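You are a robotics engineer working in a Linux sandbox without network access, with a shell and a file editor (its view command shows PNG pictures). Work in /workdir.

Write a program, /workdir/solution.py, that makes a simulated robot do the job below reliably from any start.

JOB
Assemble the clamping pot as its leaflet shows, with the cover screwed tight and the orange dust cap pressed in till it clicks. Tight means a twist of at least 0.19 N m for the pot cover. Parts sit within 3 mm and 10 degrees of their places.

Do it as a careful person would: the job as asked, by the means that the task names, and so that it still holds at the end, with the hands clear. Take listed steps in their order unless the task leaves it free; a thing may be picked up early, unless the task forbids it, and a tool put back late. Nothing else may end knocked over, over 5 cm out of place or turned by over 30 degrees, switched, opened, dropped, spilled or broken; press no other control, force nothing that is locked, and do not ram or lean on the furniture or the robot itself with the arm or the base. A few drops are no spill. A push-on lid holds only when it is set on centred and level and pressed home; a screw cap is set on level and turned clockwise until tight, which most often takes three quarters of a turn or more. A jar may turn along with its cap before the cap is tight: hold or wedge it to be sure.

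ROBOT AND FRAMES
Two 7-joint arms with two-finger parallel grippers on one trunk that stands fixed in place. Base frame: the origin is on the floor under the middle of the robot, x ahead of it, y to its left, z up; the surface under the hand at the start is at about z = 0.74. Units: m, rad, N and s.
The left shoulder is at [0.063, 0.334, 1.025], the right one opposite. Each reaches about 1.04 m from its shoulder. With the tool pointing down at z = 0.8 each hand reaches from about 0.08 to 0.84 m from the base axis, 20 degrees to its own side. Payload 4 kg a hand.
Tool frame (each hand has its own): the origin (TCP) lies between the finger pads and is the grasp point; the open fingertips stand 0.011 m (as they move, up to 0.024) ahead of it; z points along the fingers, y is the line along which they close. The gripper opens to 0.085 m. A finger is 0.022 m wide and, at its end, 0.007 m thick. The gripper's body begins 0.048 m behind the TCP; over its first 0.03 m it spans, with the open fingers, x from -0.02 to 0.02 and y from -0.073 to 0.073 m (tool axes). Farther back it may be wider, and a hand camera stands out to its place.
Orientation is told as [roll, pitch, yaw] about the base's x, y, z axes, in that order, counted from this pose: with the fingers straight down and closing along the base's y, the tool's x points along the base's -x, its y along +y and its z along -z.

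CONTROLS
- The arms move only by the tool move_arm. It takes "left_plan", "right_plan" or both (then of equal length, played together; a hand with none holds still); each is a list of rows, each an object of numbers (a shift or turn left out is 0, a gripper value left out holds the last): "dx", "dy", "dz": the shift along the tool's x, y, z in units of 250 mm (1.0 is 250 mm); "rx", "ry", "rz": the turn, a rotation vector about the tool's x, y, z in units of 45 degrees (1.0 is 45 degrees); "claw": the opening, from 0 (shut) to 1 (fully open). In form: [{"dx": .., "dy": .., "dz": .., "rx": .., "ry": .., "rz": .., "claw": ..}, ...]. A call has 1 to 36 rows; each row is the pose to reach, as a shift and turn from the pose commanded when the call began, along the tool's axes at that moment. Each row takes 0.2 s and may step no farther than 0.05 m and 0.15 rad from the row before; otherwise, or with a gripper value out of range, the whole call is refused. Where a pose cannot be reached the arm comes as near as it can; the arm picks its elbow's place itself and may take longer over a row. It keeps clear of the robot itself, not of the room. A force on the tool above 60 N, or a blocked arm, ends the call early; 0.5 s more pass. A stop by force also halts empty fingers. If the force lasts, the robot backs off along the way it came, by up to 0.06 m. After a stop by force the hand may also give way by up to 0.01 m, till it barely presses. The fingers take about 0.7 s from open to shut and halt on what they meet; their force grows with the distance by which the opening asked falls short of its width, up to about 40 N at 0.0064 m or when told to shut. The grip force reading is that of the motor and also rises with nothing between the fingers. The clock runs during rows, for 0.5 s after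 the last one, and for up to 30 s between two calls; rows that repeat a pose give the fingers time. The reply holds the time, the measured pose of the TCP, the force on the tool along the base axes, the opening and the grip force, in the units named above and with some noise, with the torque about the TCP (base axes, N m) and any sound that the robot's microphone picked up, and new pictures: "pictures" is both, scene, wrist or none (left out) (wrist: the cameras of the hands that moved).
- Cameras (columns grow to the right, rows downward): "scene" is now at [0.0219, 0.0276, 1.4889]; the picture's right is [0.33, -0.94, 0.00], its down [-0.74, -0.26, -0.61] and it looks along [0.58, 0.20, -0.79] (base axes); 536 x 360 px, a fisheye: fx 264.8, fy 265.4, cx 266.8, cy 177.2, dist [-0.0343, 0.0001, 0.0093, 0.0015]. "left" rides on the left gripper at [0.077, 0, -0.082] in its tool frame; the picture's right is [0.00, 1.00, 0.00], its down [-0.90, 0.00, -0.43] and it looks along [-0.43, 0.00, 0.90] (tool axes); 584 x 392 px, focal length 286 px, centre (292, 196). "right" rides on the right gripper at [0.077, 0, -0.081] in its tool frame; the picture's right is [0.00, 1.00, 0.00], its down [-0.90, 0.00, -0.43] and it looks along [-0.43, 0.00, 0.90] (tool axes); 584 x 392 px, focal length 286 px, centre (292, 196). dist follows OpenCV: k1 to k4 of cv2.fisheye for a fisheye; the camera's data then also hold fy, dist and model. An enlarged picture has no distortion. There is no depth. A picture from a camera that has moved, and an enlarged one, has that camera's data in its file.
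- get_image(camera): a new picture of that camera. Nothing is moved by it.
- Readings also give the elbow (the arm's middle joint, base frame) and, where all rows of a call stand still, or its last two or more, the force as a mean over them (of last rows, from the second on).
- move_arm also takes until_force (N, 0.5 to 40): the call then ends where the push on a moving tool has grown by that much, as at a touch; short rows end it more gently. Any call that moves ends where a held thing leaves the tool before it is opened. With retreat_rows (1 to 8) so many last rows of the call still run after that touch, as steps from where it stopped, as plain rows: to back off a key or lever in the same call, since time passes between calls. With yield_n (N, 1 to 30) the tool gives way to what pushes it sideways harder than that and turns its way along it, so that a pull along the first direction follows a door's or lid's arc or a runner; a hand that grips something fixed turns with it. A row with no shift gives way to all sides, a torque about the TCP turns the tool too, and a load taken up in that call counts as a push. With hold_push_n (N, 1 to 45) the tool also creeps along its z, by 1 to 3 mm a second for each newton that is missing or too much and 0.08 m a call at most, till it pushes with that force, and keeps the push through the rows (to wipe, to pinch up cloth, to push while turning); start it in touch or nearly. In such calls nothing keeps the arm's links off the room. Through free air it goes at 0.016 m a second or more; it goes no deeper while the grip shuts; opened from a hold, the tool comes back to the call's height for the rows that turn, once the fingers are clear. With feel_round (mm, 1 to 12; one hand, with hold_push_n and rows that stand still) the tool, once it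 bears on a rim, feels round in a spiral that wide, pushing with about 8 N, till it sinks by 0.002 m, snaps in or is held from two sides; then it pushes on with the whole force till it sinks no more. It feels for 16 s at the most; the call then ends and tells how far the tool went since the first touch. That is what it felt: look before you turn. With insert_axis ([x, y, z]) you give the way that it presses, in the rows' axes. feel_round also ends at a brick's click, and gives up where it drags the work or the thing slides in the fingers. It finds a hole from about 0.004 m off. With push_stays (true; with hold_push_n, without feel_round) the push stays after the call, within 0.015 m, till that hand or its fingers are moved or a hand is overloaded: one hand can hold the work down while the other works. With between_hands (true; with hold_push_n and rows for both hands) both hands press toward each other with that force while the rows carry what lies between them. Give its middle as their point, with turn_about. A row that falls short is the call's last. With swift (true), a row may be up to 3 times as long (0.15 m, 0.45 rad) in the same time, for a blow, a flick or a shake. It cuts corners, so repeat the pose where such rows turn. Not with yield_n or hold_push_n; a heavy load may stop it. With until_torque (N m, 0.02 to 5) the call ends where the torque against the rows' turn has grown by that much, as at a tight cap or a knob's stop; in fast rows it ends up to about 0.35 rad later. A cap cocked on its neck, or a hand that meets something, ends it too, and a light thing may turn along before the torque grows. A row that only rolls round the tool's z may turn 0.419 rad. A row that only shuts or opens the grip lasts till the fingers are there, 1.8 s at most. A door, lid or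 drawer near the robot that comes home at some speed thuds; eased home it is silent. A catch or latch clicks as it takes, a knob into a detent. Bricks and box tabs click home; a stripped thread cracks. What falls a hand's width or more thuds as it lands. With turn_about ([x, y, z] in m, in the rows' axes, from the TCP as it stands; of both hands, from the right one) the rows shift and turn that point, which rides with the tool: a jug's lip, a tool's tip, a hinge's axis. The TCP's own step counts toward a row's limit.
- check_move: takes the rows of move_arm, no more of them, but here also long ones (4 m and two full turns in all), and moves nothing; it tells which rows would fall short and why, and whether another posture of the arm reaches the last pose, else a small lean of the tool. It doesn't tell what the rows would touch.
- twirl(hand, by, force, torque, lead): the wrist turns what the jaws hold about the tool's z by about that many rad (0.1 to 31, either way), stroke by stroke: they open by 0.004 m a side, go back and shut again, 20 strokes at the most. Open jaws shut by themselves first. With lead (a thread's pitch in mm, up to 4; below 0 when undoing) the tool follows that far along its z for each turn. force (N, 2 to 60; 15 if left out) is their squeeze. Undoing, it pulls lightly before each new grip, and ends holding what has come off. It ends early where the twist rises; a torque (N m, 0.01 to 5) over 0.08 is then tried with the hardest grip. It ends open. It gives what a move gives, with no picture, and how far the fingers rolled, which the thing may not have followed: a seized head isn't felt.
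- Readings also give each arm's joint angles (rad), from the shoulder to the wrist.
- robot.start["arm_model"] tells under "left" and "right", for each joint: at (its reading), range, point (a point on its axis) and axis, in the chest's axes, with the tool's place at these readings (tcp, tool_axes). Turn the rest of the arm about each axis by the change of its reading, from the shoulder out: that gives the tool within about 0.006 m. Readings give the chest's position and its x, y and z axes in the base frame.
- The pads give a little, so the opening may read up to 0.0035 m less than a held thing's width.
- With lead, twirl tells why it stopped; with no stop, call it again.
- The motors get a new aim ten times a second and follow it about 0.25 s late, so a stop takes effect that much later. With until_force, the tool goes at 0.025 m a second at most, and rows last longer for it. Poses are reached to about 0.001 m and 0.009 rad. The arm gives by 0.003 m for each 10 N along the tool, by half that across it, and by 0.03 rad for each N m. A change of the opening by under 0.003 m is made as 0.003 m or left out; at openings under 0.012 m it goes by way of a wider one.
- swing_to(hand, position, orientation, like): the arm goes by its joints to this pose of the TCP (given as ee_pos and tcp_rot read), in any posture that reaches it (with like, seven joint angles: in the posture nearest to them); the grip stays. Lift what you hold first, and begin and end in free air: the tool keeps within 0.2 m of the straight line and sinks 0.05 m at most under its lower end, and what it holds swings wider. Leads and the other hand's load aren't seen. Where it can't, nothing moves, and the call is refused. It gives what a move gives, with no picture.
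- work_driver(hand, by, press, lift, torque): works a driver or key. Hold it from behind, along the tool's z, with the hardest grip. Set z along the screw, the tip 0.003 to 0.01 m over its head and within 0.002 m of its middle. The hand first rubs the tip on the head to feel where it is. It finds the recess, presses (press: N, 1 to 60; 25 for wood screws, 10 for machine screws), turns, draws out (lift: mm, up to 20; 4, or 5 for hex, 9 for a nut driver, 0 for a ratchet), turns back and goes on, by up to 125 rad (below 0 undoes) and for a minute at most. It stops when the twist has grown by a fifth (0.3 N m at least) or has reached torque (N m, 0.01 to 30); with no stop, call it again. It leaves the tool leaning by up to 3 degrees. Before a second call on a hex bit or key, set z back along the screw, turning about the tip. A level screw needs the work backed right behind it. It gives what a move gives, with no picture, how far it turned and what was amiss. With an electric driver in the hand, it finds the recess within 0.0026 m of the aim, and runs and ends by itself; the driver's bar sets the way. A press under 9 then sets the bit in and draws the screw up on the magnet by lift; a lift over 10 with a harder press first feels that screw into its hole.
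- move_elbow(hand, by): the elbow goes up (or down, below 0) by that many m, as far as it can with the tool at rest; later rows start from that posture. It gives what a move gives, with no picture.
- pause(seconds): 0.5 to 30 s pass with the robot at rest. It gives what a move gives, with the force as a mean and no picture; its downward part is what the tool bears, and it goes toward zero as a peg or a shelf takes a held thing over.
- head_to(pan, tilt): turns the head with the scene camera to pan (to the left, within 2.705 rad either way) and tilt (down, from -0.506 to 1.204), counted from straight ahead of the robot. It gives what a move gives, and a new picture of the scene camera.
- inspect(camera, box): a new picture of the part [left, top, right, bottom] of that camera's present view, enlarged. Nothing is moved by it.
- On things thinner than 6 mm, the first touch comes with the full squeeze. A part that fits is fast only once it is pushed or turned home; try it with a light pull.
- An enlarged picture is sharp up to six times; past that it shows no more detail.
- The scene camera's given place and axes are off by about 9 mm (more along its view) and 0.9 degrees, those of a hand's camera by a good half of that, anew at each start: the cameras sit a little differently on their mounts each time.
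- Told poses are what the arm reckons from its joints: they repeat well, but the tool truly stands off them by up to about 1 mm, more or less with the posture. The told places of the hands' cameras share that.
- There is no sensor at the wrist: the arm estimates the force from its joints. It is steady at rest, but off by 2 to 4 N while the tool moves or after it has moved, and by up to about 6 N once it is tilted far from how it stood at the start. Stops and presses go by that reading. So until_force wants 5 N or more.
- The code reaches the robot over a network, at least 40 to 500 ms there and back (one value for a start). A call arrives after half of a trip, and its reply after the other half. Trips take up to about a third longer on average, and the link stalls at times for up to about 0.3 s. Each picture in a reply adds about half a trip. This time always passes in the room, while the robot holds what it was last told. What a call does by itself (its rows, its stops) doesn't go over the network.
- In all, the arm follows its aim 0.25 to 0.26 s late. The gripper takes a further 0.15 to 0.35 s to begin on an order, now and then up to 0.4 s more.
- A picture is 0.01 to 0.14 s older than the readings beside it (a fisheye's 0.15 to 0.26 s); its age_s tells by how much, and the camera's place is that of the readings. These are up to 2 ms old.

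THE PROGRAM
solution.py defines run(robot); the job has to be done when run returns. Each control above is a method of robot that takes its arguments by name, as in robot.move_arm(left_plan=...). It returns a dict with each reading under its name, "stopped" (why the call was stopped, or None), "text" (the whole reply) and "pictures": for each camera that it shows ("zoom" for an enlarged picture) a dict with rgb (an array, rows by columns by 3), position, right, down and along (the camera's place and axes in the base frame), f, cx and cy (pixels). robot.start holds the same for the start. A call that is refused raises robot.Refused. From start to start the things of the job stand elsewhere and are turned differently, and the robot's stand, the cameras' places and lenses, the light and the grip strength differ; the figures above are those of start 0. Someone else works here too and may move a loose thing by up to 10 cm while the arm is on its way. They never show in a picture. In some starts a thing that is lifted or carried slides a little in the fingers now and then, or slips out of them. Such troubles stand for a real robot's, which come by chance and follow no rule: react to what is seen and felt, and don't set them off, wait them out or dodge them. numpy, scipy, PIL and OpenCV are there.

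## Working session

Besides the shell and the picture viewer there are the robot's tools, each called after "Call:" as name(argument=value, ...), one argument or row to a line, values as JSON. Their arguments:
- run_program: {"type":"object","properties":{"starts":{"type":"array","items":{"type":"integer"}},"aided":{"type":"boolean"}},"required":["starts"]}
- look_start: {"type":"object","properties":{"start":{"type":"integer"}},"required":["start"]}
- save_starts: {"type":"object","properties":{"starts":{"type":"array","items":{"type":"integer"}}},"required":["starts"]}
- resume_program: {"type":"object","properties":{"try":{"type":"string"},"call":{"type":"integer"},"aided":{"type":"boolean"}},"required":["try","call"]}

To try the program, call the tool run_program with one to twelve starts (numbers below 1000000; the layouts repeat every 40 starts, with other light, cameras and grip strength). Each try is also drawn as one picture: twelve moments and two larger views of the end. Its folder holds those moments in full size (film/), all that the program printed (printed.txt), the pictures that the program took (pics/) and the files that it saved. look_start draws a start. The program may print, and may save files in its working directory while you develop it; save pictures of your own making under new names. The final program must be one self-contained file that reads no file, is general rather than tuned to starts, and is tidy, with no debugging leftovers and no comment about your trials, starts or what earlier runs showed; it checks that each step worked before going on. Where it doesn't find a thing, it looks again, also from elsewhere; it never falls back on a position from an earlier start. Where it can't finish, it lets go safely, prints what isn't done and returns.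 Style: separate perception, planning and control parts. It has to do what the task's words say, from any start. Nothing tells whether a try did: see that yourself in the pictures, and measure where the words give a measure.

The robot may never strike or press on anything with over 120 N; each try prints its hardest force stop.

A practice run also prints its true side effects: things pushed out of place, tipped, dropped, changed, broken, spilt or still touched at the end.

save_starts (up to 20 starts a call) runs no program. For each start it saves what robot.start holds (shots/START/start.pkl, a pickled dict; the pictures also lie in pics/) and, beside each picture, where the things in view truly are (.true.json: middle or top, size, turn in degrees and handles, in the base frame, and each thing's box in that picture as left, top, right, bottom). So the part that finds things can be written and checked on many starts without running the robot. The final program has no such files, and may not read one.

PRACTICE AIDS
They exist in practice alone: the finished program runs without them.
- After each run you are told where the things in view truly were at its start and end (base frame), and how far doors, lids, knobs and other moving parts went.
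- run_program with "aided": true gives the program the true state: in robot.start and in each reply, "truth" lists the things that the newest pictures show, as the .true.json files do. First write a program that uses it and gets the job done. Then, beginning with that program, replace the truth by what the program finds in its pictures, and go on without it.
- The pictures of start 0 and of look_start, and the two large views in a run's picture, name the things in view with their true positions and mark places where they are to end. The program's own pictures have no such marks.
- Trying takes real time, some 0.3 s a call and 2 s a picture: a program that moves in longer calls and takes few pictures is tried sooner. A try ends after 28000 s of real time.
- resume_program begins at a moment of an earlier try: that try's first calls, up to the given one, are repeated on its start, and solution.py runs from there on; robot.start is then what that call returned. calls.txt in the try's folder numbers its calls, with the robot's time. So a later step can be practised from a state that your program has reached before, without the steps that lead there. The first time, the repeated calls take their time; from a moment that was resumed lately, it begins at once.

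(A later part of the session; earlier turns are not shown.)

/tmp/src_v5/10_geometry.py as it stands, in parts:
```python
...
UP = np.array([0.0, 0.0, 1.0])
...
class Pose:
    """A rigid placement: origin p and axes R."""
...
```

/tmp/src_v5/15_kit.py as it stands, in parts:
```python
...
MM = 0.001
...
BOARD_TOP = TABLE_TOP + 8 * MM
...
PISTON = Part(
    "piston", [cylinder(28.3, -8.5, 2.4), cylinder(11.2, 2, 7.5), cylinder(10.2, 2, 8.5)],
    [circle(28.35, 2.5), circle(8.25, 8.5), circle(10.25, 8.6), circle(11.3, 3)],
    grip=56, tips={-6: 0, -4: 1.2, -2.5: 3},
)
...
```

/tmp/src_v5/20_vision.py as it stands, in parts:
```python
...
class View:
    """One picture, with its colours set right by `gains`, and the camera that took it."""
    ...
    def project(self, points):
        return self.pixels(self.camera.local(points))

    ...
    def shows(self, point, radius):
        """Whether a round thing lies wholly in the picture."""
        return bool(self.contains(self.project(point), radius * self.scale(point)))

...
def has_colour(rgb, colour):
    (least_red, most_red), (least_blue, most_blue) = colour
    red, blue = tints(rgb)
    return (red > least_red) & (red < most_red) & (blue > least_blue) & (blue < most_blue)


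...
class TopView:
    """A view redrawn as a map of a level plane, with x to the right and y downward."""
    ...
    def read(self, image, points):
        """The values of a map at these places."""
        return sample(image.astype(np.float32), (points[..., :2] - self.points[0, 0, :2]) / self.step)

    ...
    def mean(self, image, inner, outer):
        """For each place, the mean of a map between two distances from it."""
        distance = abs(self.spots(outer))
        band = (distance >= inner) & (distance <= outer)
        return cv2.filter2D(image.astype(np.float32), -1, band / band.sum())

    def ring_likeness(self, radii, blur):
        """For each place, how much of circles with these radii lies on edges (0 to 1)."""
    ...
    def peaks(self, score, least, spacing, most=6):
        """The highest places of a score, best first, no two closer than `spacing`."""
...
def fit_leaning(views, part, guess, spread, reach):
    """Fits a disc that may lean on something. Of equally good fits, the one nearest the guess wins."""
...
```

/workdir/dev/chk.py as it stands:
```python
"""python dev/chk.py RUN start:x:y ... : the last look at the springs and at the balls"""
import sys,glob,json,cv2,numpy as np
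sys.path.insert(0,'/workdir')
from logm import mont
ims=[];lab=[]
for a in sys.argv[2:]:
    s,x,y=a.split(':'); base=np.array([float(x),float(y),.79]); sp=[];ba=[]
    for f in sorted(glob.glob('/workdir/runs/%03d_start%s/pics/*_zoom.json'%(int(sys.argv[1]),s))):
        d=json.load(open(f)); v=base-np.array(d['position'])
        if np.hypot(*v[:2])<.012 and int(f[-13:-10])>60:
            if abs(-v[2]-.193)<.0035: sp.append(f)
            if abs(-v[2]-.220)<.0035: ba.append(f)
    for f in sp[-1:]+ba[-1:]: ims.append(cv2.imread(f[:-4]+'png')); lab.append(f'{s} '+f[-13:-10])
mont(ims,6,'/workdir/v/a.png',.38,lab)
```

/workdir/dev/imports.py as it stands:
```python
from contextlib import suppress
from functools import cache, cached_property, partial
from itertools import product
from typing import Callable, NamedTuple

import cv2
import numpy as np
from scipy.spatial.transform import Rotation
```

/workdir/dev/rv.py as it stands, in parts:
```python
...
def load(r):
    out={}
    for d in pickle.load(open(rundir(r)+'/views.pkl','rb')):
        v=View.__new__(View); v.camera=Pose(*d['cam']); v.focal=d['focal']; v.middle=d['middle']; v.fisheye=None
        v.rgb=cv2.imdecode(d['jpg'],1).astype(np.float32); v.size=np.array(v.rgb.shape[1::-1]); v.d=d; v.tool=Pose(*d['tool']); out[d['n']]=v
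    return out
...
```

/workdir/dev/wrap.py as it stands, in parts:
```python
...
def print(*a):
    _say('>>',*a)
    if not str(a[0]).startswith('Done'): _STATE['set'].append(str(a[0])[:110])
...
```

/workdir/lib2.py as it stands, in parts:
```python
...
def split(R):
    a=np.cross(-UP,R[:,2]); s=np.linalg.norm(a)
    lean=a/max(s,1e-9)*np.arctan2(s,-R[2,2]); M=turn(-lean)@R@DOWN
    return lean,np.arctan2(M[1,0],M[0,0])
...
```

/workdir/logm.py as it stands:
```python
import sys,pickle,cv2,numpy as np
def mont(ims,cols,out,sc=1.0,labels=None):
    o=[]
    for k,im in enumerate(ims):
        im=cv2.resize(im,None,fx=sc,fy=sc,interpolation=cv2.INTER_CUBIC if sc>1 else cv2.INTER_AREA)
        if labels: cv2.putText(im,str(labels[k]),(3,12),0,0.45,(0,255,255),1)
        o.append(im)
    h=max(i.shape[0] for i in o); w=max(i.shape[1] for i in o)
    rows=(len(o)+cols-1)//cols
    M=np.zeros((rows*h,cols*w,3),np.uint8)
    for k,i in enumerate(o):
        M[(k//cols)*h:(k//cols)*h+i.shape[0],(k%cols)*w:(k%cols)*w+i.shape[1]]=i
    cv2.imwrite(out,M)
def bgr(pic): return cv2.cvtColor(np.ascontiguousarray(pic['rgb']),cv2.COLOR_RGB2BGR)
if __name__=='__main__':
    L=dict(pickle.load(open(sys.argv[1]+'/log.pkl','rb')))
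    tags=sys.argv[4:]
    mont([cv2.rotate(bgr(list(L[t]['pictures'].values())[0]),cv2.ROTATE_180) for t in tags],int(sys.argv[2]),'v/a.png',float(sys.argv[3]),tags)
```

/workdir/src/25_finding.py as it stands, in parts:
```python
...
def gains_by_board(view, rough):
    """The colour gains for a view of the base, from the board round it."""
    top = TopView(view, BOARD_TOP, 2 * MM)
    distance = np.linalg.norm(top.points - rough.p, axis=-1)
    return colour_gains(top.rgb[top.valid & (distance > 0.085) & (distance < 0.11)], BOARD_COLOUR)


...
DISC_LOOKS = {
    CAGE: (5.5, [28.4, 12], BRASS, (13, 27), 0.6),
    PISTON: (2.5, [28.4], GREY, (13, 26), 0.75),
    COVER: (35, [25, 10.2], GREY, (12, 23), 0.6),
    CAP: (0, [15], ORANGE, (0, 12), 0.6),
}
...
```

```bash
cd /workdir && python dev/chk.py 091 417:0.55:-0.03 418:0.55:-0.03 421:0.65:-0.03 425:0.65:-0.03 426:0.7:0.02
```

```text
(no output)
```

View /workdir/v/a.png

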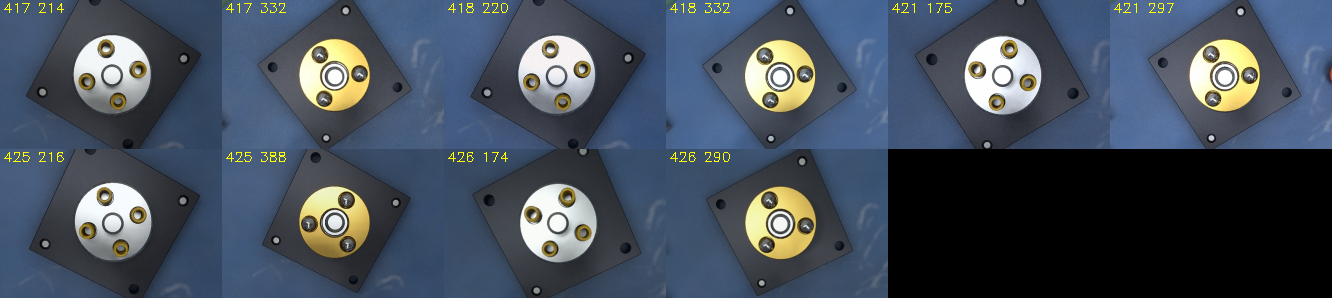

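Call:
run_program(
  starts=[429,430,431,432,433,434,435,436,437,438,439,440],
)

```text
start 429: the program ran to its end; ended at 838 s after 362 calls; force stops 0; side effects: none; picture: runs/092_start429/film.png
truly, at the start (base frame, m): die spring middle [0.434, 0.2, 0.759], turned 36.0 degrees; die spring middle [0.42, 0.238, 0.759], turned -41.0 degrees; die spring middle [0.594, 0.322, 0.746], turned 179.0 degrees; die spring middle [0.552, 0.293, 0.759], turned -150.0 degrees; pot piston middle [0.656, 0.321, 0.754], turned 108.0 degrees; ball cage middle [0.477, 0.135, 0.753], turned 96.0 degrees; steel ball middle [0.634, 0.104, 0.754], turned 76.0 degrees; steel ball middle [0.493, 0.27, 0.754], turned 102.0 degrees; steel ball middle [0.408, 0.107, 0.754], turned 159.0 degrees; pot cover middle [0.567, -0.147, 0.783], turned -109.0 degrees; dust cap middle [0.476, -0.212, 0.761], turned -79.0 degrees; sliding jaw middle [0.61, 0.478, 0.751], turned 92.0 degrees; clamping knob middle [0.697, 0.458, 0.758], turned -90.0 degrees; fixed jaw middle [0.61, 0.542, 0.751], turned 92.0 degrees; aluminium billet middle [0.701, 0.54, 0.757], turned 2.0 degrees; pot kit board middle [0.52, -0.03, 0.75], turned -90.0 degrees
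truly, at the end (base frame, m): die spring middle [0.565, -0.016, 0.772], turned 96.0 degrees; die spring middle [0.535, -0.015, 0.772], turned -60.0 degrees; die spring middle [0.565, -0.045, 0.772], turned -74.0 degrees; die spring middle [0.535, -0.045, 0.772], turned -100.0 degrees; pot piston middle [0.55, -0.03, 0.791], turned 37.0 degrees; ball cage middle [0.55, -0.031, 0.799], turned 29.0 degrees; steel ball middle [0.57, -0.031, 0.804], turned 75.0 degrees; steel ball middle [0.539, -0.048, 0.804], turned 100.0 degrees; pot cover middle [0.55, -0.03, 0.795], turned -109.0 degrees; dust cap middle [0.55, -0.03, 0.834], turned -68.0 degrees; fixed jaw middle [0.61, 0.542, 0.751], turned 92.0 degrees; sliding jaw middle [0.61, 0.478, 0.751], turned 92.0 degrees
Done: find the base on its board.
Setback: the part slipped out of the fingers
Done: put the four springs into the base.
Done: put the piston on the post.
Done: put the cage on the piston.
Done: put the three balls into the cage.
Done: screw the cover tight.
Done: press the dust cap in.

start 430: the program ran to its end; ended at 718 s after 316 calls; force stops 0; side effects: none; picture: runs/092_start430/film.png
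truly, at the start (base frame, m): die spring middle [0.665, 0.079, 0.759], turned -29.0 degrees; die spring middle [0.423, 0.162, 0.759], turned -127.0 degrees; die spring middle [0.446, 0.254, 0.759], turned 44.0 degrees; die spring middle [0.503, 0.283, 0.751], turned -92.0 degrees; pot piston middle [0.503, 0.206, 0.756], turned 0.0 degrees; ball cage middle [0.652, 0.191, 0.753], turned 5.0 degrees; steel ball middle [0.656, 0.136, 0.754], turned -156.0 degrees; steel ball middle [0.453, 0.144, 0.754], turned 79.0 degrees; steel ball middle [0.597, 0.127, 0.766], turned -170.0 degrees; pot cover middle [0.512, -0.309, 0.783], turned 78.0 degrees; dust cap middle [0.583, -0.225, 0.759], turned 71.0 degrees; clamping pot base middle [0.55, -0.08, 0.772], turned -90.0 degrees; pot kit board middle [0.52, -0.08, 0.75], turned -90.0 degrees; leaflet middle [0.835, -0.231, 0.873], turned -90.0 degrees; sliding jaw middle [0.61, 0.428, 0.751], turned 92.0 degrees; clamping knob middle [0.697, 0.408, 0.758], turned -90.0 degrees
truly, at the end (base frame, m): die spring middle [0.566, -0.065, 0.772], turned 27.0 degrees; die spring middle [0.535, -0.066, 0.772], turned -140.0 degrees; die spring middle [0.535, -0.095, 0.772], turned 102.0 degrees; die spring middle [0.566, -0.095, 0.772], turned -121.0 degrees; pot piston middle [0.55, -0.08, 0.791], turned -1.0 degrees; ball cage middle [0.551, -0.081, 0.799], turned 29.0 degrees; steel ball middle [0.571, -0.081, 0.804], turned -148.0 degrees; steel ball middle [0.54, -0.098, 0.804], turned 92.0 degrees; steel ball middle [0.541, -0.063, 0.804], turned -170.0 degrees; pot cover middle [0.55, -0.08, 0.795], turned 77.0 degrees; dust cap middle [0.55, -0.08, 0.835], turned 71.0 degrees; fixed jaw middle [0.61, 0.492,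 0.751], turned 92.0 degrees; sliding jaw middle [0.61, 0.428, 0.751], turned 92.0 degrees
Done: find the base on its board.
Done: put the four springs into the base.
Done: put the piston on the post.
Done: put the cage on the piston.
Done: put the three balls into the cage.
Done: screw the cover tight.
Done: press the dust cap in.

start 431: the program ran to its end; ended at 461 s after 228 calls; force stops 0; side effects: none; picture: runs/092_start431/film.png
truly, at the start (base frame, m): die spring middle [0.587, 0.061, 0.759], turned 28.0 degrees; die spring middle [0.835, 0.189, 0.751], turned 32.0 degrees; die spring middle [0.584, 0.165, 0.759], turned 17.0 degrees; die spring middle [0.719, 0.227, 0.759], turned -83.0 degrees; pot piston middle [0.76, 0.285, 0.753], turned 122.0 degrees; ball cage middle [0.662, 0.029, 0.753], turned 128.0 degrees; steel ball middle [0.635, 0.09, 0.754], turned 174.0 degrees; steel ball middle [0.831, 0.102, 0.746], turned -122.0 degrees; steel ball middle [0.757, 0.145, 0.766], turned -37.0 degrees; pot cover middle [0.756, -0.2, 0.783], turned 114.0 degrees; dust cap middle [0.533, -0.286, 0.759], turned 33.0 degrees; pot kit board middle [0.67, -0.08, 0.75], turned -90.0 degrees; clamping pot base middle [0.7, -0.08, 0.772], turned -90.0 degrees
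truly, at the end (base frame, m): die spring middle [0.715, -0.065, 0.772], turned 27.0 degrees; die spring middle [0.685, -0.095, 0.772], turned 62.0 degrees; die spring middle [0.715, -0.095, 0.772], turned -30.0 degrees; die spring middle [0.686, -0.065, 0.772], turned -113.0 degrees; pot piston middle [0.76, 0.285, 0.753], turned 122.0 degrees; ball cage middle [0.662, 0.029, 0.753], turned 128.0 degrees; steel ball middle [0.635, 0.09, 0.754], turned 174.0 degrees; steel ball middle [0.831, 0.102, 0.746], turned -122.0 degrees; steel ball middle [0.757, 0.145, 0.766], turned -37.0 degrees; pot cover middle [0.677, -0.23, 0.783], turned 114.0 degrees; dust cap middle [0.533, -0.286, 0.759], turned 34.0 degrees
Done: find the base on its board.
Done: put the four springs into the base.
Not done: put the piston on the post; put the cage on the piston; put the three balls into the cage; screw the cover tight; press the dust cap in (no loose piston is to be found).

start 432: the program ran to its end; ended at 718 s after 328 calls; force stops 0; side effects: none; picture: runs/092_start432/film.png
truly, at the start (base frame, m): die spring middle [0.586, 0.006, 0.759], turned -165.0 degrees; die spring middle [0.58, 0.281, 0.751], turned -81.0 degrees; die spring middle [0.68, -0.002, 0.759], turned 77.0 degrees; pot piston middle [0.54, 0.135, 0.756], turned -179.0 degrees; ball cage middle [0.52, 0.247, 0.753], turned -162.0 degrees; steel ball middle [0.734, 0.108, 0.746], turned -176.0 degrees; steel ball middle [0.645, 0.002, 0.754], turned -26.0 degrees; steel ball middle [0.452, 0.182, 0.754], turned 1.0 degrees; pot cover middle [0.587, -0.295, 0.783], turned 25.0 degrees; dust cap middle [0.447, -0.223, 0.759], turned 98.0 degrees; clamping pot base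 middle [0.6, -0.08, 0.772], turned -90.0 degrees; pot kit board middle [0.57, -0.08, 0.75], turned -90.0 degrees; sliding jaw middle [0.66, 0.428, 0.751], turned 92.0 degrees; leaflet middle [0.85, -0.281, 0.873], turned -93.0 degrees; fixed jaw middle [0.66, 0.492, 0.751], turned 92.0 degrees; clamping knob middle [0.747, 0.408, 0.758], turned -90.0 degrees
truly, at the end (base frame, m): die spring middle [0.616, -0.065, 0.772], turned -95.0 degrees; die spring middle [0.615, -0.095, 0.772], turned -113.0 degrees; die spring middle [0.585, -0.065, 0.772], turned 66.0 degrees; pot piston middle [0.6, -0.08, 0.791], turned -178.0 degrees; ball cage middle [0.601, -0.08, 0.799], turned 150.0 degrees; steel ball middle [0.59, -0.098, 0.804], turned -170.0 degrees; steel ball middle [0.591, -0.063, 0.804], turned -27.0 degrees; steel ball middle [0.621, -0.081, 0.804], turned 7.0 degrees; pot cover middle [0.6, -0.08, 0.795], turned 25.0 degrees; dust cap middle [0.6, -0.08, 0.834], turned 98.0 degrees; fixed jaw middle [0.66, 0.492, 0.751], turned 92.0 degrees
Done: find the base on its board.
Done: put the four springs into the base.
Done: put the piston on the post.
Setback: the part slipped out of the fingers
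Done: put the cage on the piston.
Done: put the three balls into the cage.
Done: screw the cover tight.
Done: press the dust cap in.

start 433: the program ran to its end; ended at 747 s after 365 calls; force stops 0; side effects: none; picture: runs/092_start433/film.png
truly, at the start (base frame, m): die spring middle [0.746, 0.198, 0.759], turned -128.0 degrees; die spring middle [0.623, 0.314, 0.751], turned -164.0 degrees; die spring middle [0.782, 0.233, 0.751], turned 33.0 degrees; die spring middle [0.686, 0.33, 0.746], turned 176.0 degrees; pot piston middle [0.552, 0.311, 0.756], turned 14.0 degrees; ball cage middle [0.506, 0.112, 0.753], turned 83.0 degrees; steel ball middle [0.73, 0.132, 0.754], turned -25.0 degrees; steel ball middle [0.604, 0.221, 0.754], turned -44.0 degrees; steel ball middle [0.562, 0.212, 0.754], turned 63.0 degrees; pot cover middle [0.686, -0.255, 0.783], turned -5.0 degrees; dust cap middle [0.612, -0.144, 0.759], turned 140.0 degrees; pot kit board middle [0.62, -0.03, 0.75], turned -90.0 degrees; clamping pot base middle [0.65, -0.03, 0.772], turned -90.0 degrees
truly, at the end (base frame, m): die spring middle [0.665, -0.015, 0.772], turned -78.0 degrees; die spring middle [0.635, -0.045, 0.772], turned -115.0 degrees; die spring middle [0.635, -0.016, 0.772], turned 3.0 degrees; die spring middle [0.665, -0.045, 0.772], turned 107.0 degrees; pot piston middle [0.65, -0.03, 0.791], turned -1.0 degrees; ball cage middle [0.65, -0.031, 0.799], turned 30.0 degrees; steel ball middle [0.639, -0.013, 0.804], turned -19.0 degrees; steel ball middle [0.67, -0.031, 0.804], turned -54.0 degrees; steel ball middle [0.639, -0.048, 0.804], turned 61.0 degrees; pot cover middle [0.65, -0.03, 0.795], turned -6.0 degrees; dust cap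 middle [0.65, -0.03, 0.834], turned 141.0 degrees
Done: find the base on its board.
Done: put the four springs into the base.
Done: put the piston on the post.
Done: put the cage on the piston.
Done: put the three balls into the cage.
Done: screw the cover tight.
Done: press the dust cap in.

start 434: the program ran to its end; ended at 754 s after 365 calls; force stops 0; side effects: none; picture: runs/092_start434/film.png
truly, at the start (base frame, m): die spring middle [0.667, 0.113, 0.759], turned -58.0 degrees; die spring middle [0.588, 0.03, 0.759], turned 128.0 degrees; die spring middle [0.5, -0.009, 0.759], turned -178.0 degrees; die spring middle [0.734, 0.282, 0.751], turned -123.0 degrees; pot piston middle [0.609, 0.252, 0.756], turned -155.0 degrees; ball cage middle [0.761, 0.206, 0.753], turned -22.0 degrees; steel ball middle [0.553, 0.06, 0.754], turned -84.0 degrees; steel ball middle [0.531, 0.236, 0.754], turned 135.0 degrees; steel ball middle [0.696, 0.402, 0.746], turned 0.0 degrees; pot cover middle [0.649, -0.368, 0.783], turned 47.0 degrees; dust cap middle [0.528, -0.229, 0.759], turned -139.0 degrees; clamping pot base middle [0.65, -0.08, 0.772], turned -90.0 degrees; pot kit board middle [0.62, -0.08, 0.75], turned -90.0 degrees; leaflet middle [0.939, -0.207, 0.873], turned -86.0 degrees; sliding jaw middle [0.71, 0.428, 0.751], turned 92.0 degrees
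truly, at the end (base frame, m): die spring middle [0.635, -0.094, 0.772], turned -59.0 degrees; die spring middle [0.665, -0.064, 0.772], turned 139.0 degrees; die spring middle [0.635, -0.064, 0.772], turned 92.0 degrees; die spring middle [0.665, -0.095, 0.772], turned -164.0 degrees; pot piston middle [0.65, -0.08, 0.791], turned -104.0 degrees; ball cage middle [0.65, -0.08, 0.799], turned -90.0 degrees; steel ball middle [0.67, -0.081, 0.804], turned -74.0 degrees; steel ball middle [0.64, -0.063, 0.804], turned 25.0 degrees; steel ball middle [0.64, -0.098, 0.804], turned -66.0 degrees; pot cover middle [0.65, -0.08, 0.795], turned 47.0 degrees; dust cap middle [0.65, -0.08, 0.834], turned -139.0 degrees
Done: find the base on its board.
Done: put the four springs into the base.
Done: put the piston on the post.
Done: put the cage on the piston.
Done: put the three balls into the cage.
Done: screw the cover tight.
Done: press the dust cap in.

start 435: the program ran to its end; ended at 912 s after 399 calls; force stops 0; side effects: none; picture: runs/092_start435/film.png
truly, at the start (base frame, m): die spring middle [0.739, 0.139, 0.759], turned 126.0 degrees; die spring middle [0.604, 0.145, 0.759], turned 14.0 degrees; die spring middle [0.731, 0.108, 0.759], turned 54.0 degrees; die spring middle [0.739, 0.227, 0.759], turned -65.0 degrees; pot piston middle [0.654, 0.251, 0.756], turned 8.0 degrees; ball cage middle [0.55, 0.028, 0.753], turned -103.0 degrees; steel ball middle [0.779, 0.184, 0.746], turned 95.0 degrees; steel ball middle [0.768, 0.22, 0.754], turned -47.0 degrees; steel ball middle [0.561, 0.244, 0.754], turned -52.0 degrees; pot cover middle [0.665, -0.209, 0.783], turned 23.0 degrees; dust cap middle [0.451, -0.179, 0.754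], turned 105.0 degrees; pot kit board middle [0.62, -0.08, 0.75], turned -90.0 degrees; clamping pot base middle [0.65, -0.08, 0.772], turned -90.0 degrees; sliding jaw middle [0.71, 0.428, 0.751], turned 92.0 degrees
truly, at the end (base frame, m): die spring middle [0.636, -0.095, 0.772], turned 165.0 degrees; die spring middle [0.636, -0.065, 0.772], turned -6.0 degrees; die spring middle [0.665, -0.064, 0.772], turned 73.0 degrees; die spring middle [0.665, -0.096, 0.772], turned -95.0 degrees; pot piston middle [0.65, -0.08, 0.791], turned 58.0 degrees; ball cage middle [0.65, -0.08, 0.799], turned -90.0 degrees; steel ball middle [0.671, -0.079, 0.804], turned 92.0 degrees; steel ball middle [0.641, -0.097, 0.804], turned -60.0 degrees; steel ball middle [0.64, -0.062, 0.804], turned -30.0 degrees; pot cover middle [0.65, -0.08, 0.795], turned 23.0 degrees; dust cap middle [0.65, -0.08, 0.834], turned 166.0 degrees
Done: find the base on its board.
Done: put the four springs into the base.
Done: put the piston on the post.
Done: put the cage on the piston.
Setback: the fingers closed to 0 mm on the ball
Done: put the three balls into the cage.
Done: screw the cover tight.
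Done: press the dust cap in.

start 436: the program ran to its end; ended at 709 s after 347 calls; force stops 0; side effects: none; picture: runs/092_start436/film.png
truly, at the start (base frame, m): die spring middle [0.444, 0.188, 0.759], turned -44.0 degrees; die spring middle [0.501, 0.044, 0.759], turned 41.0 degrees; die spring middle [0.577, -0.018, 0.759], turned -67.0 degrees; die spring middle [0.417, -0.011, 0.759], turned -120.0 degrees; pot piston middle [0.414, 0.1, 0.756], turned 159.0 degrees; ball cage middle [0.663, 0.037, 0.753], turned -21.0 degrees; steel ball middle [0.449, -0.002, 0.754], turned -55.0 degrees; steel ball middle [0.686, -0.047, 0.746], turned -27.0 degrees; steel ball middle [0.667, 0.025, 0.765], turned -144.0 degrees; pot cover middle [0.61, -0.257, 0.783], turned -71.0 degrees; dust cap middle [0.5, -0.238, 0.759], turned 173.0 degrees; clamping pot base middle [0.55, -0.13, 0.772], turned -90.0 degrees; pot kit board middle [0.52, -0.13, 0.75], turned -90.0 degrees; sliding jaw middle [0.61, 0.378, 0.751], turned 92.0 degrees; clamping knob middle [0.697, 0.358, 0.758], turned -90.0 degrees; fixed jaw middle [0.61, 0.442, 0.751], turned 92.0 degrees
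truly, at the end (base frame, m): die spring middle [0.566, -0.145, 0.772], turned -65.0 degrees; die spring middle [0.536, -0.145, 0.772], turned 112.0 degrees; die spring middle [0.565, -0.116, 0.772], turned -96.0 degrees; die spring middle [0.536, -0.115, 0.772], turned -119.0 degrees; pot piston middle [0.55, -0.13, 0.791], turned 158.0 degrees; ball cage middle [0.55, -0.131, 0.799], turned -90.0 degrees; steel ball middle [0.54, -0.113, 0.804], turned -54.0 degrees; steel ball middle [0.57, -0.131, 0.804], turned -11.0 degrees; steel ball middle [0.54, -0.148, 0.804], turned -144.0 degrees; pot cover middle [0.55, -0.13, 0.795], turned -72.0 degrees; dust cap middle [0.55, -0.13, 0.834], turned 174.0 degrees; fixed jaw middle [0.61, 0.442, 0.751], turned 92.0 degrees; sliding jaw middle [0.61, 0.378, 0.751], turned 92.0 degrees
Done: find the base on its board.
Done: put the four springs into the base.
Done: put the piston on the post.
Done: put the cage on the piston.
Done: put the three balls into the cage.
Done: screw the cover tight.
Done: press the dust cap in.

start 437: the program ran to its end; ended at 695 s after 337 calls; force stops 0; side effects: none; picture: runs/092_start437/film.png
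truly, at the start (base frame, m): die spring middle [0.622, -0.043, 0.759], turned -71.0 degrees; die spring middle [0.462, -0.058, 0.759], turned -61.0 degrees; die spring middle [0.533, -0.047, 0.759], turned 63.0 degrees; die spring middle [0.579, -0.013, 0.759], turned -75.0 degrees; pot piston middle [0.514, 0.155, 0.756], turned 26.0 degrees; ball cage middle [0.472, 0.04, 0.753], turned -122.0 degrees; steel ball middle [0.531, 0.224, 0.746], turned -67.0 degrees; steel ball middle [0.631, 0.146, 0.766], turned 126.0 degrees; steel ball middle [0.695, 0.132, 0.754], turned -177.0 degrees; pot cover middle [0.584, -0.255, 0.783], turned -40.0 degrees; dust cap middle [0.646, -0.4, 0.759], turned 103.0 degrees; clamping pot base middle [0.6, -0.13, 0.772], turned -90.0 degrees; pot kit board middle [0.57, -0.13, 0.75], turned -90.0 degrees; sliding jaw middle [0.66, 0.378, 0.751], turned 92.0 degrees; clamping knob middle [0.747, 0.358, 0.758], turned -90.0 degrees; fixed jaw middle [0.66, 0.442, 0.751], turned 92.0 degrees
truly, at the end (base frame, m): die spring middle [0.615, -0.115, 0.772], turned -62.0 degrees; die spring middle [0.615, -0.145, 0.772], turned -131.0 degrees; die spring middle [0.585, -0.115, 0.772], turned -7.0 degrees; die spring middle [0.585, -0.145, 0.772], turned -56.0 degrees; pot piston middle [0.6, -0.13, 0.791], turned 15.0 degrees; ball cage middle [0.6, -0.13, 0.799], turned -91.0 degrees; steel ball middle [0.59, -0.147, 0.804], turned -42.0 degrees; steel ball middle [0.591, -0.112, 0.804], turned 126.0 degrees; steel ball middle [0.621, -0.13, 0.804], turned 174.0 degrees; pot cover middle [0.6, -0.13, 0.795], turned -40.0 degrees; dust cap middle [0.6, -0.13, 0.835], turned 114.0 degrees; fixed jaw middle [0.66, 0.442, 0.751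], turned 92.0 degrees
Done: find the base on its board.
Done: put the four springs into the base.
Done: put the piston on the post.
Done: put the cage on the piston.
Done: put the three balls into the cage.
Done: screw the cover tight.
Done: press the dust cap in.

start 438: the program ran to its end; ended at 729 s after 317 calls; force stops 0; side effects: none; picture: runs/092_start438/film.png
truly, at the start (base frame, m): die spring middle [0.607, 0.242, 0.759], turned 33.0 degrees; die spring middle [0.655, 0.118, 0.759], turned -2.0 degrees; die spring middle [0.572, 0.206, 0.759], turned 7.0 degrees; die spring middle [0.509, 0.13, 0.759], turned 26.0 degrees; pot piston middle [0.643, 0.042, 0.756], turned 96.0 degrees; ball cage middle [0.456, 0.046, 0.753], turned 57.0 degrees; steel ball middle [0.548, 0.019, 0.754], turned 84.0 degrees; steel ball middle [0.633, 0.203, 0.754], turned -93.0 degrees; steel ball middle [0.621, 0.16, 0.754], turned 139.0 degrees; pot cover middle [0.584, -0.367, 0.783], turned 2.0 degrees; dust cap middle [0.543, -0.257, 0.759], turned -91.0 degrees; clamping pot base middle [0.55, -0.08, 0.772], turned -90.0 degrees; pot kit board middle [0.52, -0.08, 0.75], turned -90.0 degrees; sliding jaw middle [0.61, 0.428, 0.751], turned 92.0 degrees; clamping knob middle [0.697, 0.408, 0.758], turned -90.0 degrees; fixed jaw middle [0.61, 0.492, 0.751], turned 92.0 degrees
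truly, at the end (base frame, m): die spring middle [0.565, -0.096, 0.772], turned -7.0 degrees; die spring middle [0.536, -0.065, 0.772], turned -23.0 degrees; die spring middle [0.535, -0.096, 0.772], turned 36.0 degrees; die spring middle [0.566, -0.066, 0.772], turned 86.0 degrees; pot piston middle [0.55, -0.08, 0.791], turned 95.0 degrees; ball cage middle [0.55, -0.081, 0.799], turned 30.0 degrees; steel ball middle [0.57, -0.081, 0.804], turned 83.0 degrees; steel ball middle [0.54, -0.098, 0.804], turned -103.0 degrees; steel ball middle [0.54, -0.063, 0.804], turned 120.0 degrees; pot cover middle [0.55, -0.08, 0.795], turned 0.0 degrees; dust cap middle [0.55, -0.08, 0.834], turned -92.0 degrees; fixed jaw middle [0.61, 0.492, 0.751], turned 92.0 degrees; sliding jaw middle [0.61, 0.428, 0.751], turned 92.0 degrees
Done: find the base on its board.
Done: put the four springs into the base.
Done: put the piston on the post.
Done: put the cage on the piston.
Done: put the three balls into the cage.
Done: screw the cover tight.
Done: press the dust cap in.

start 439: the program ran to its end; ended at 681 s after 328 calls; force stops 0; side effects: none; picture: runs/092_start439/film.png
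truly, at the start (base frame, m): die spring middle [0.572, 0.224, 0.751], turned -154.0 degrees; die spring middle [0.596, -0.05, 0.759], turned -118.0 degrees; die spring middle [0.612, 0.23, 0.751], turned -47.0 degrees; die spring middle [0.578, 0.179, 0.759], turned -175.0 degrees; pot piston middle [0.742, 0.217, 0.755], turned -62.0 degrees; ball cage middle [0.525, -0.011, 0.753], turned 134.0 degrees; steel ball middle [0.551, 0.124, 0.754], turned -59.0 degrees; steel ball middle [0.727, -0.024, 0.754], turned -22.0 degrees; pot cover middle [0.572, -0.389, 0.783], turned -163.0 degrees; dust cap middle [0.691, -0.355, 0.759], turned 130.0 degrees; sliding jaw middle [0.71, 0.378, 0.751], turned 92.0 degrees; fixed jaw middle [0.71, 0.442, 0.751], turned 92.0 degrees; pot kit board middle [0.62, -0.13, 0.75], turned -90.0 degrees; clamping pot base middle [0.65, -0.13, 0.772], turned -90.0 degrees; clamping knob middle [0.797, 0.358, 0.758], turned -90.0 degrees; aluminium billet middle [0.801, 0.44, 0.757], turned 2.0 degrees
truly, at the end (base frame, m): die spring middle [0.635, -0.144, 0.772], turned -163.0 degrees; die spring middle [0.666, -0.115, 0.772], turned -108.0 degrees; die spring middle [0.666, -0.145, 0.772], turned -148.0 degrees; die spring middle [0.635, -0.114, 0.772], turned 105.0 degrees; pot piston middle [0.65, -0.13, 0.791], turned -144.0 degrees; ball cage middle [0.651, -0.13, 0.799], turned 149.0 degrees; steel ball middle [0.64, -0.148, 0.804], turned -58.0 degrees; steel ball middle [0.67, -0.13, 0.804], turned -23.0 degrees; pot cover middle [0.65, -0.13, 0.795], turned -152.0 degrees; dust cap middle [0.65, -0.13, 0.835], turned 130.0 degrees
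Done: find the base on its board.
Done: put the four springs into the base.
Done: put the piston on the post.
Done: put the cage on the piston.
Done: put the three balls into the cage.
Done: screw the cover tight.
Done: press the dust cap in.

start 440: the program ran to its end; ended at 748 s after 338 calls; force stops 0; side effects: none; picture: runs/092_start440/film.png
truly, at the start (base frame, m): die spring middle [0.501, 0.261, 0.759], turned -99.0 degrees; die spring middle [0.666, 0.214, 0.759], turned -38.0 degrees; die spring middle [0.723, 0.244, 0.759], turned -19.0 degrees; pot piston middle [0.58, 0.169, 0.756], turned 136.0 degrees; ball cage middle [0.736, 0.13, 0.753], turned 54.0 degrees; steel ball middle [0.672, 0.334, 0.754], turned -143.0 degrees; steel ball middle [0.792, 0.302, 0.746], turned 29.0 degrees; steel ball middle [0.547, 0.278, 0.754], turned 48.0 degrees; pot cover middle [0.633, -0.203, 0.783], turned -130.0 degrees; dust cap middle [0.518, -0.163, 0.759], turned 125.0 degrees; sliding jaw middle [0.71, 0.528, 0.751], turned 92.0 degrees; pot kit board middle [0.62, 0.02, 0.75], turned -90.0 degrees; fixed jaw middle [0.71, 0.592, 0.751], turned 92.0 degrees; clamping pot base middle [0.65, 0.02, 0.772], turned -90.0 degrees; clamping knob middle [0.797, 0.508, 0.758], turned -90.0 degrees
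truly, at the end (base frame, m): die spring middle [0.665, 0.005, 0.772], turned -115.0 degrees; die spring middle [0.636, 0.035, 0.772], turned -68.0 degrees; die spring middle [0.636, 0.005, 0.772], turned -129.0 degrees; pot piston middle [0.65, 0.02, 0.791], turned 135.0 degrees; ball cage middle [0.651, 0.02, 0.799], turned 29.0 degrees; steel ball middle [0.64, 0.003, 0.804], turned -147.0 degrees; steel ball middle [0.671, 0.02, 0.804], turned 19.0 degrees; steel ball middle [0.641, 0.038, 0.804], turned 71.0 degrees; pot cover middle [0.65, 0.02, 0.795], turned -131.0 degrees; dust cap middle [0.65, 0.02, 0.834], turned 124.0 degrees
Done: find the base on its board.
Setback: the fingers closed to 0 mm on the spring
Done: put the four springs into the base.
Done: put the piston on the post.
Done: put the cage on the piston.
Done: put the three balls into the cage.
Done: screw the cover tight.
Done: press the dust cap in.
```

```bash
cd /workdir && python dev/chk.py 092 429:0.55:-0.03 432:0.6:-0.08 439:0.65:-0.13 440:0.65:0.02; cp v/a.png v/b.png; cat > dev/t_431.py <<'EOF'
exec(open('/workdir/dev/rv.py').read().split("if __name__")[0])
import json
D='runs/092_start431/pics/'; base=Pose([.7,-.08,.748]); P=np.array([.76,.285,.756])
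def get(f,g=1.0):
    d=json.load(open(f[:-3]+'json')); d['rgb']=cv2.imread(f)[...,::-1]; return View(d,g)
F=sorted(glob.glob(D+'*_zoom.png'))
first=[f for f in F if get(f).shows(base.p,.1) and get(f).camera.p[2]>1.03][:4]
G=[gains_by_board(get(f),base) for f in first]; print([f[-12:-9] for f in first],np.round(G,3))
g=G[-1]; ims=[]; lab=[]
for f in F:
    v=get(f,g)
    if not v.shows(P,.02): continue
    part=PISTON; face,radii,colour,band,least=DISC_LOOKS[part]; level=BOARD_TOP
    top=TopView(v,level+part.half_height+face*MM,.8*MM)
    t=top.mean(has_colour(top.rgb,colour),*np.multiply(band,MM)); sc=top.ring_likeness(np.multiply(radii,MM),1.5*MM)*(np.linalg.norm(top.points-P,axis=-1)<.03)
    out=[]
    for p in top.peaks(sc,.02,part.radius,most=1):
        rd=lambda im:float(top.read(im,p[None,None])[0,0])
        pose,q=fit_leaning([v],part,Pose(p-UP*face*MM),[6*MM,6*MM,8*MM],4*MM)
        out.append('at %s ring %.2f tint %.2f -> q %.2f tilt %.2f z %.3f'%(p[:2].round(3),rd(sc),rd(t),q,pose.tilt,pose.p[2]))
    print(f[-12:-9],v.camera.p.round(3),*out)
    ims.append(cv2.resize(cv2.getRectSubPix(np.uint8(v.rgb[...,::-1]),(130,130),tuple(map(float,v.project(P)))),None,fx=2,fy=2,interpolation=cv2.INTER_CUBIC)); lab.append(f[-12:-9])
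mont(ims,5,'/workdir/v/a.png',1.0,lab)
EOF
python dev/t_431.py
```

```text
['007', '010', '034', '036'] [[0.984 1.    1.043]
 [0.985 1.    1.043]
 [0.952 1.    1.064]
 [0.95  1.    1.065]]
051 [0.767 0.152 1.098] at [0.754 0.284] ring 0.96 tint 1.00 -> q 0.50 tilt 0.13 z 0.752
206 [0.768 0.152 1.098] at [0.754 0.284] ring 0.96 tint 1.00 -> q 0.50 tilt 0.13 z 0.753
208 [0.827 0.134 1.095] at [0.757 0.282] ring 0.75 tint 1.00 -> q 0.62 tilt 0.14 z 0.750
210 [0.748 0.323 1.098] at [0.754 0.291] ring 0.95 tint 1.00 -> q 0.46 tilt 0.00 z 0.755
232 [0.798 0.322 1.098] at [0.756 0.29 ] ring 0.97 tint 1.00 -> q 0.47 tilt 0.00 z 0.754
234 [0.678 0.324 1.098] at [0.751 0.291] ring 0.96 tint 1.00 -> q 0.49 tilt 0.00 z 0.753
238 [0.798 0.142 1.097] at [0.755 0.283] ring 0.96 tint 1.00 -> q 0.59 tilt 0.13 z 0.752
240 [0.678 0.143 1.098] at [0.75  0.283] ring 0.96 tint 1.00 -> q 0.55 tilt 0.13 z 0.750
```

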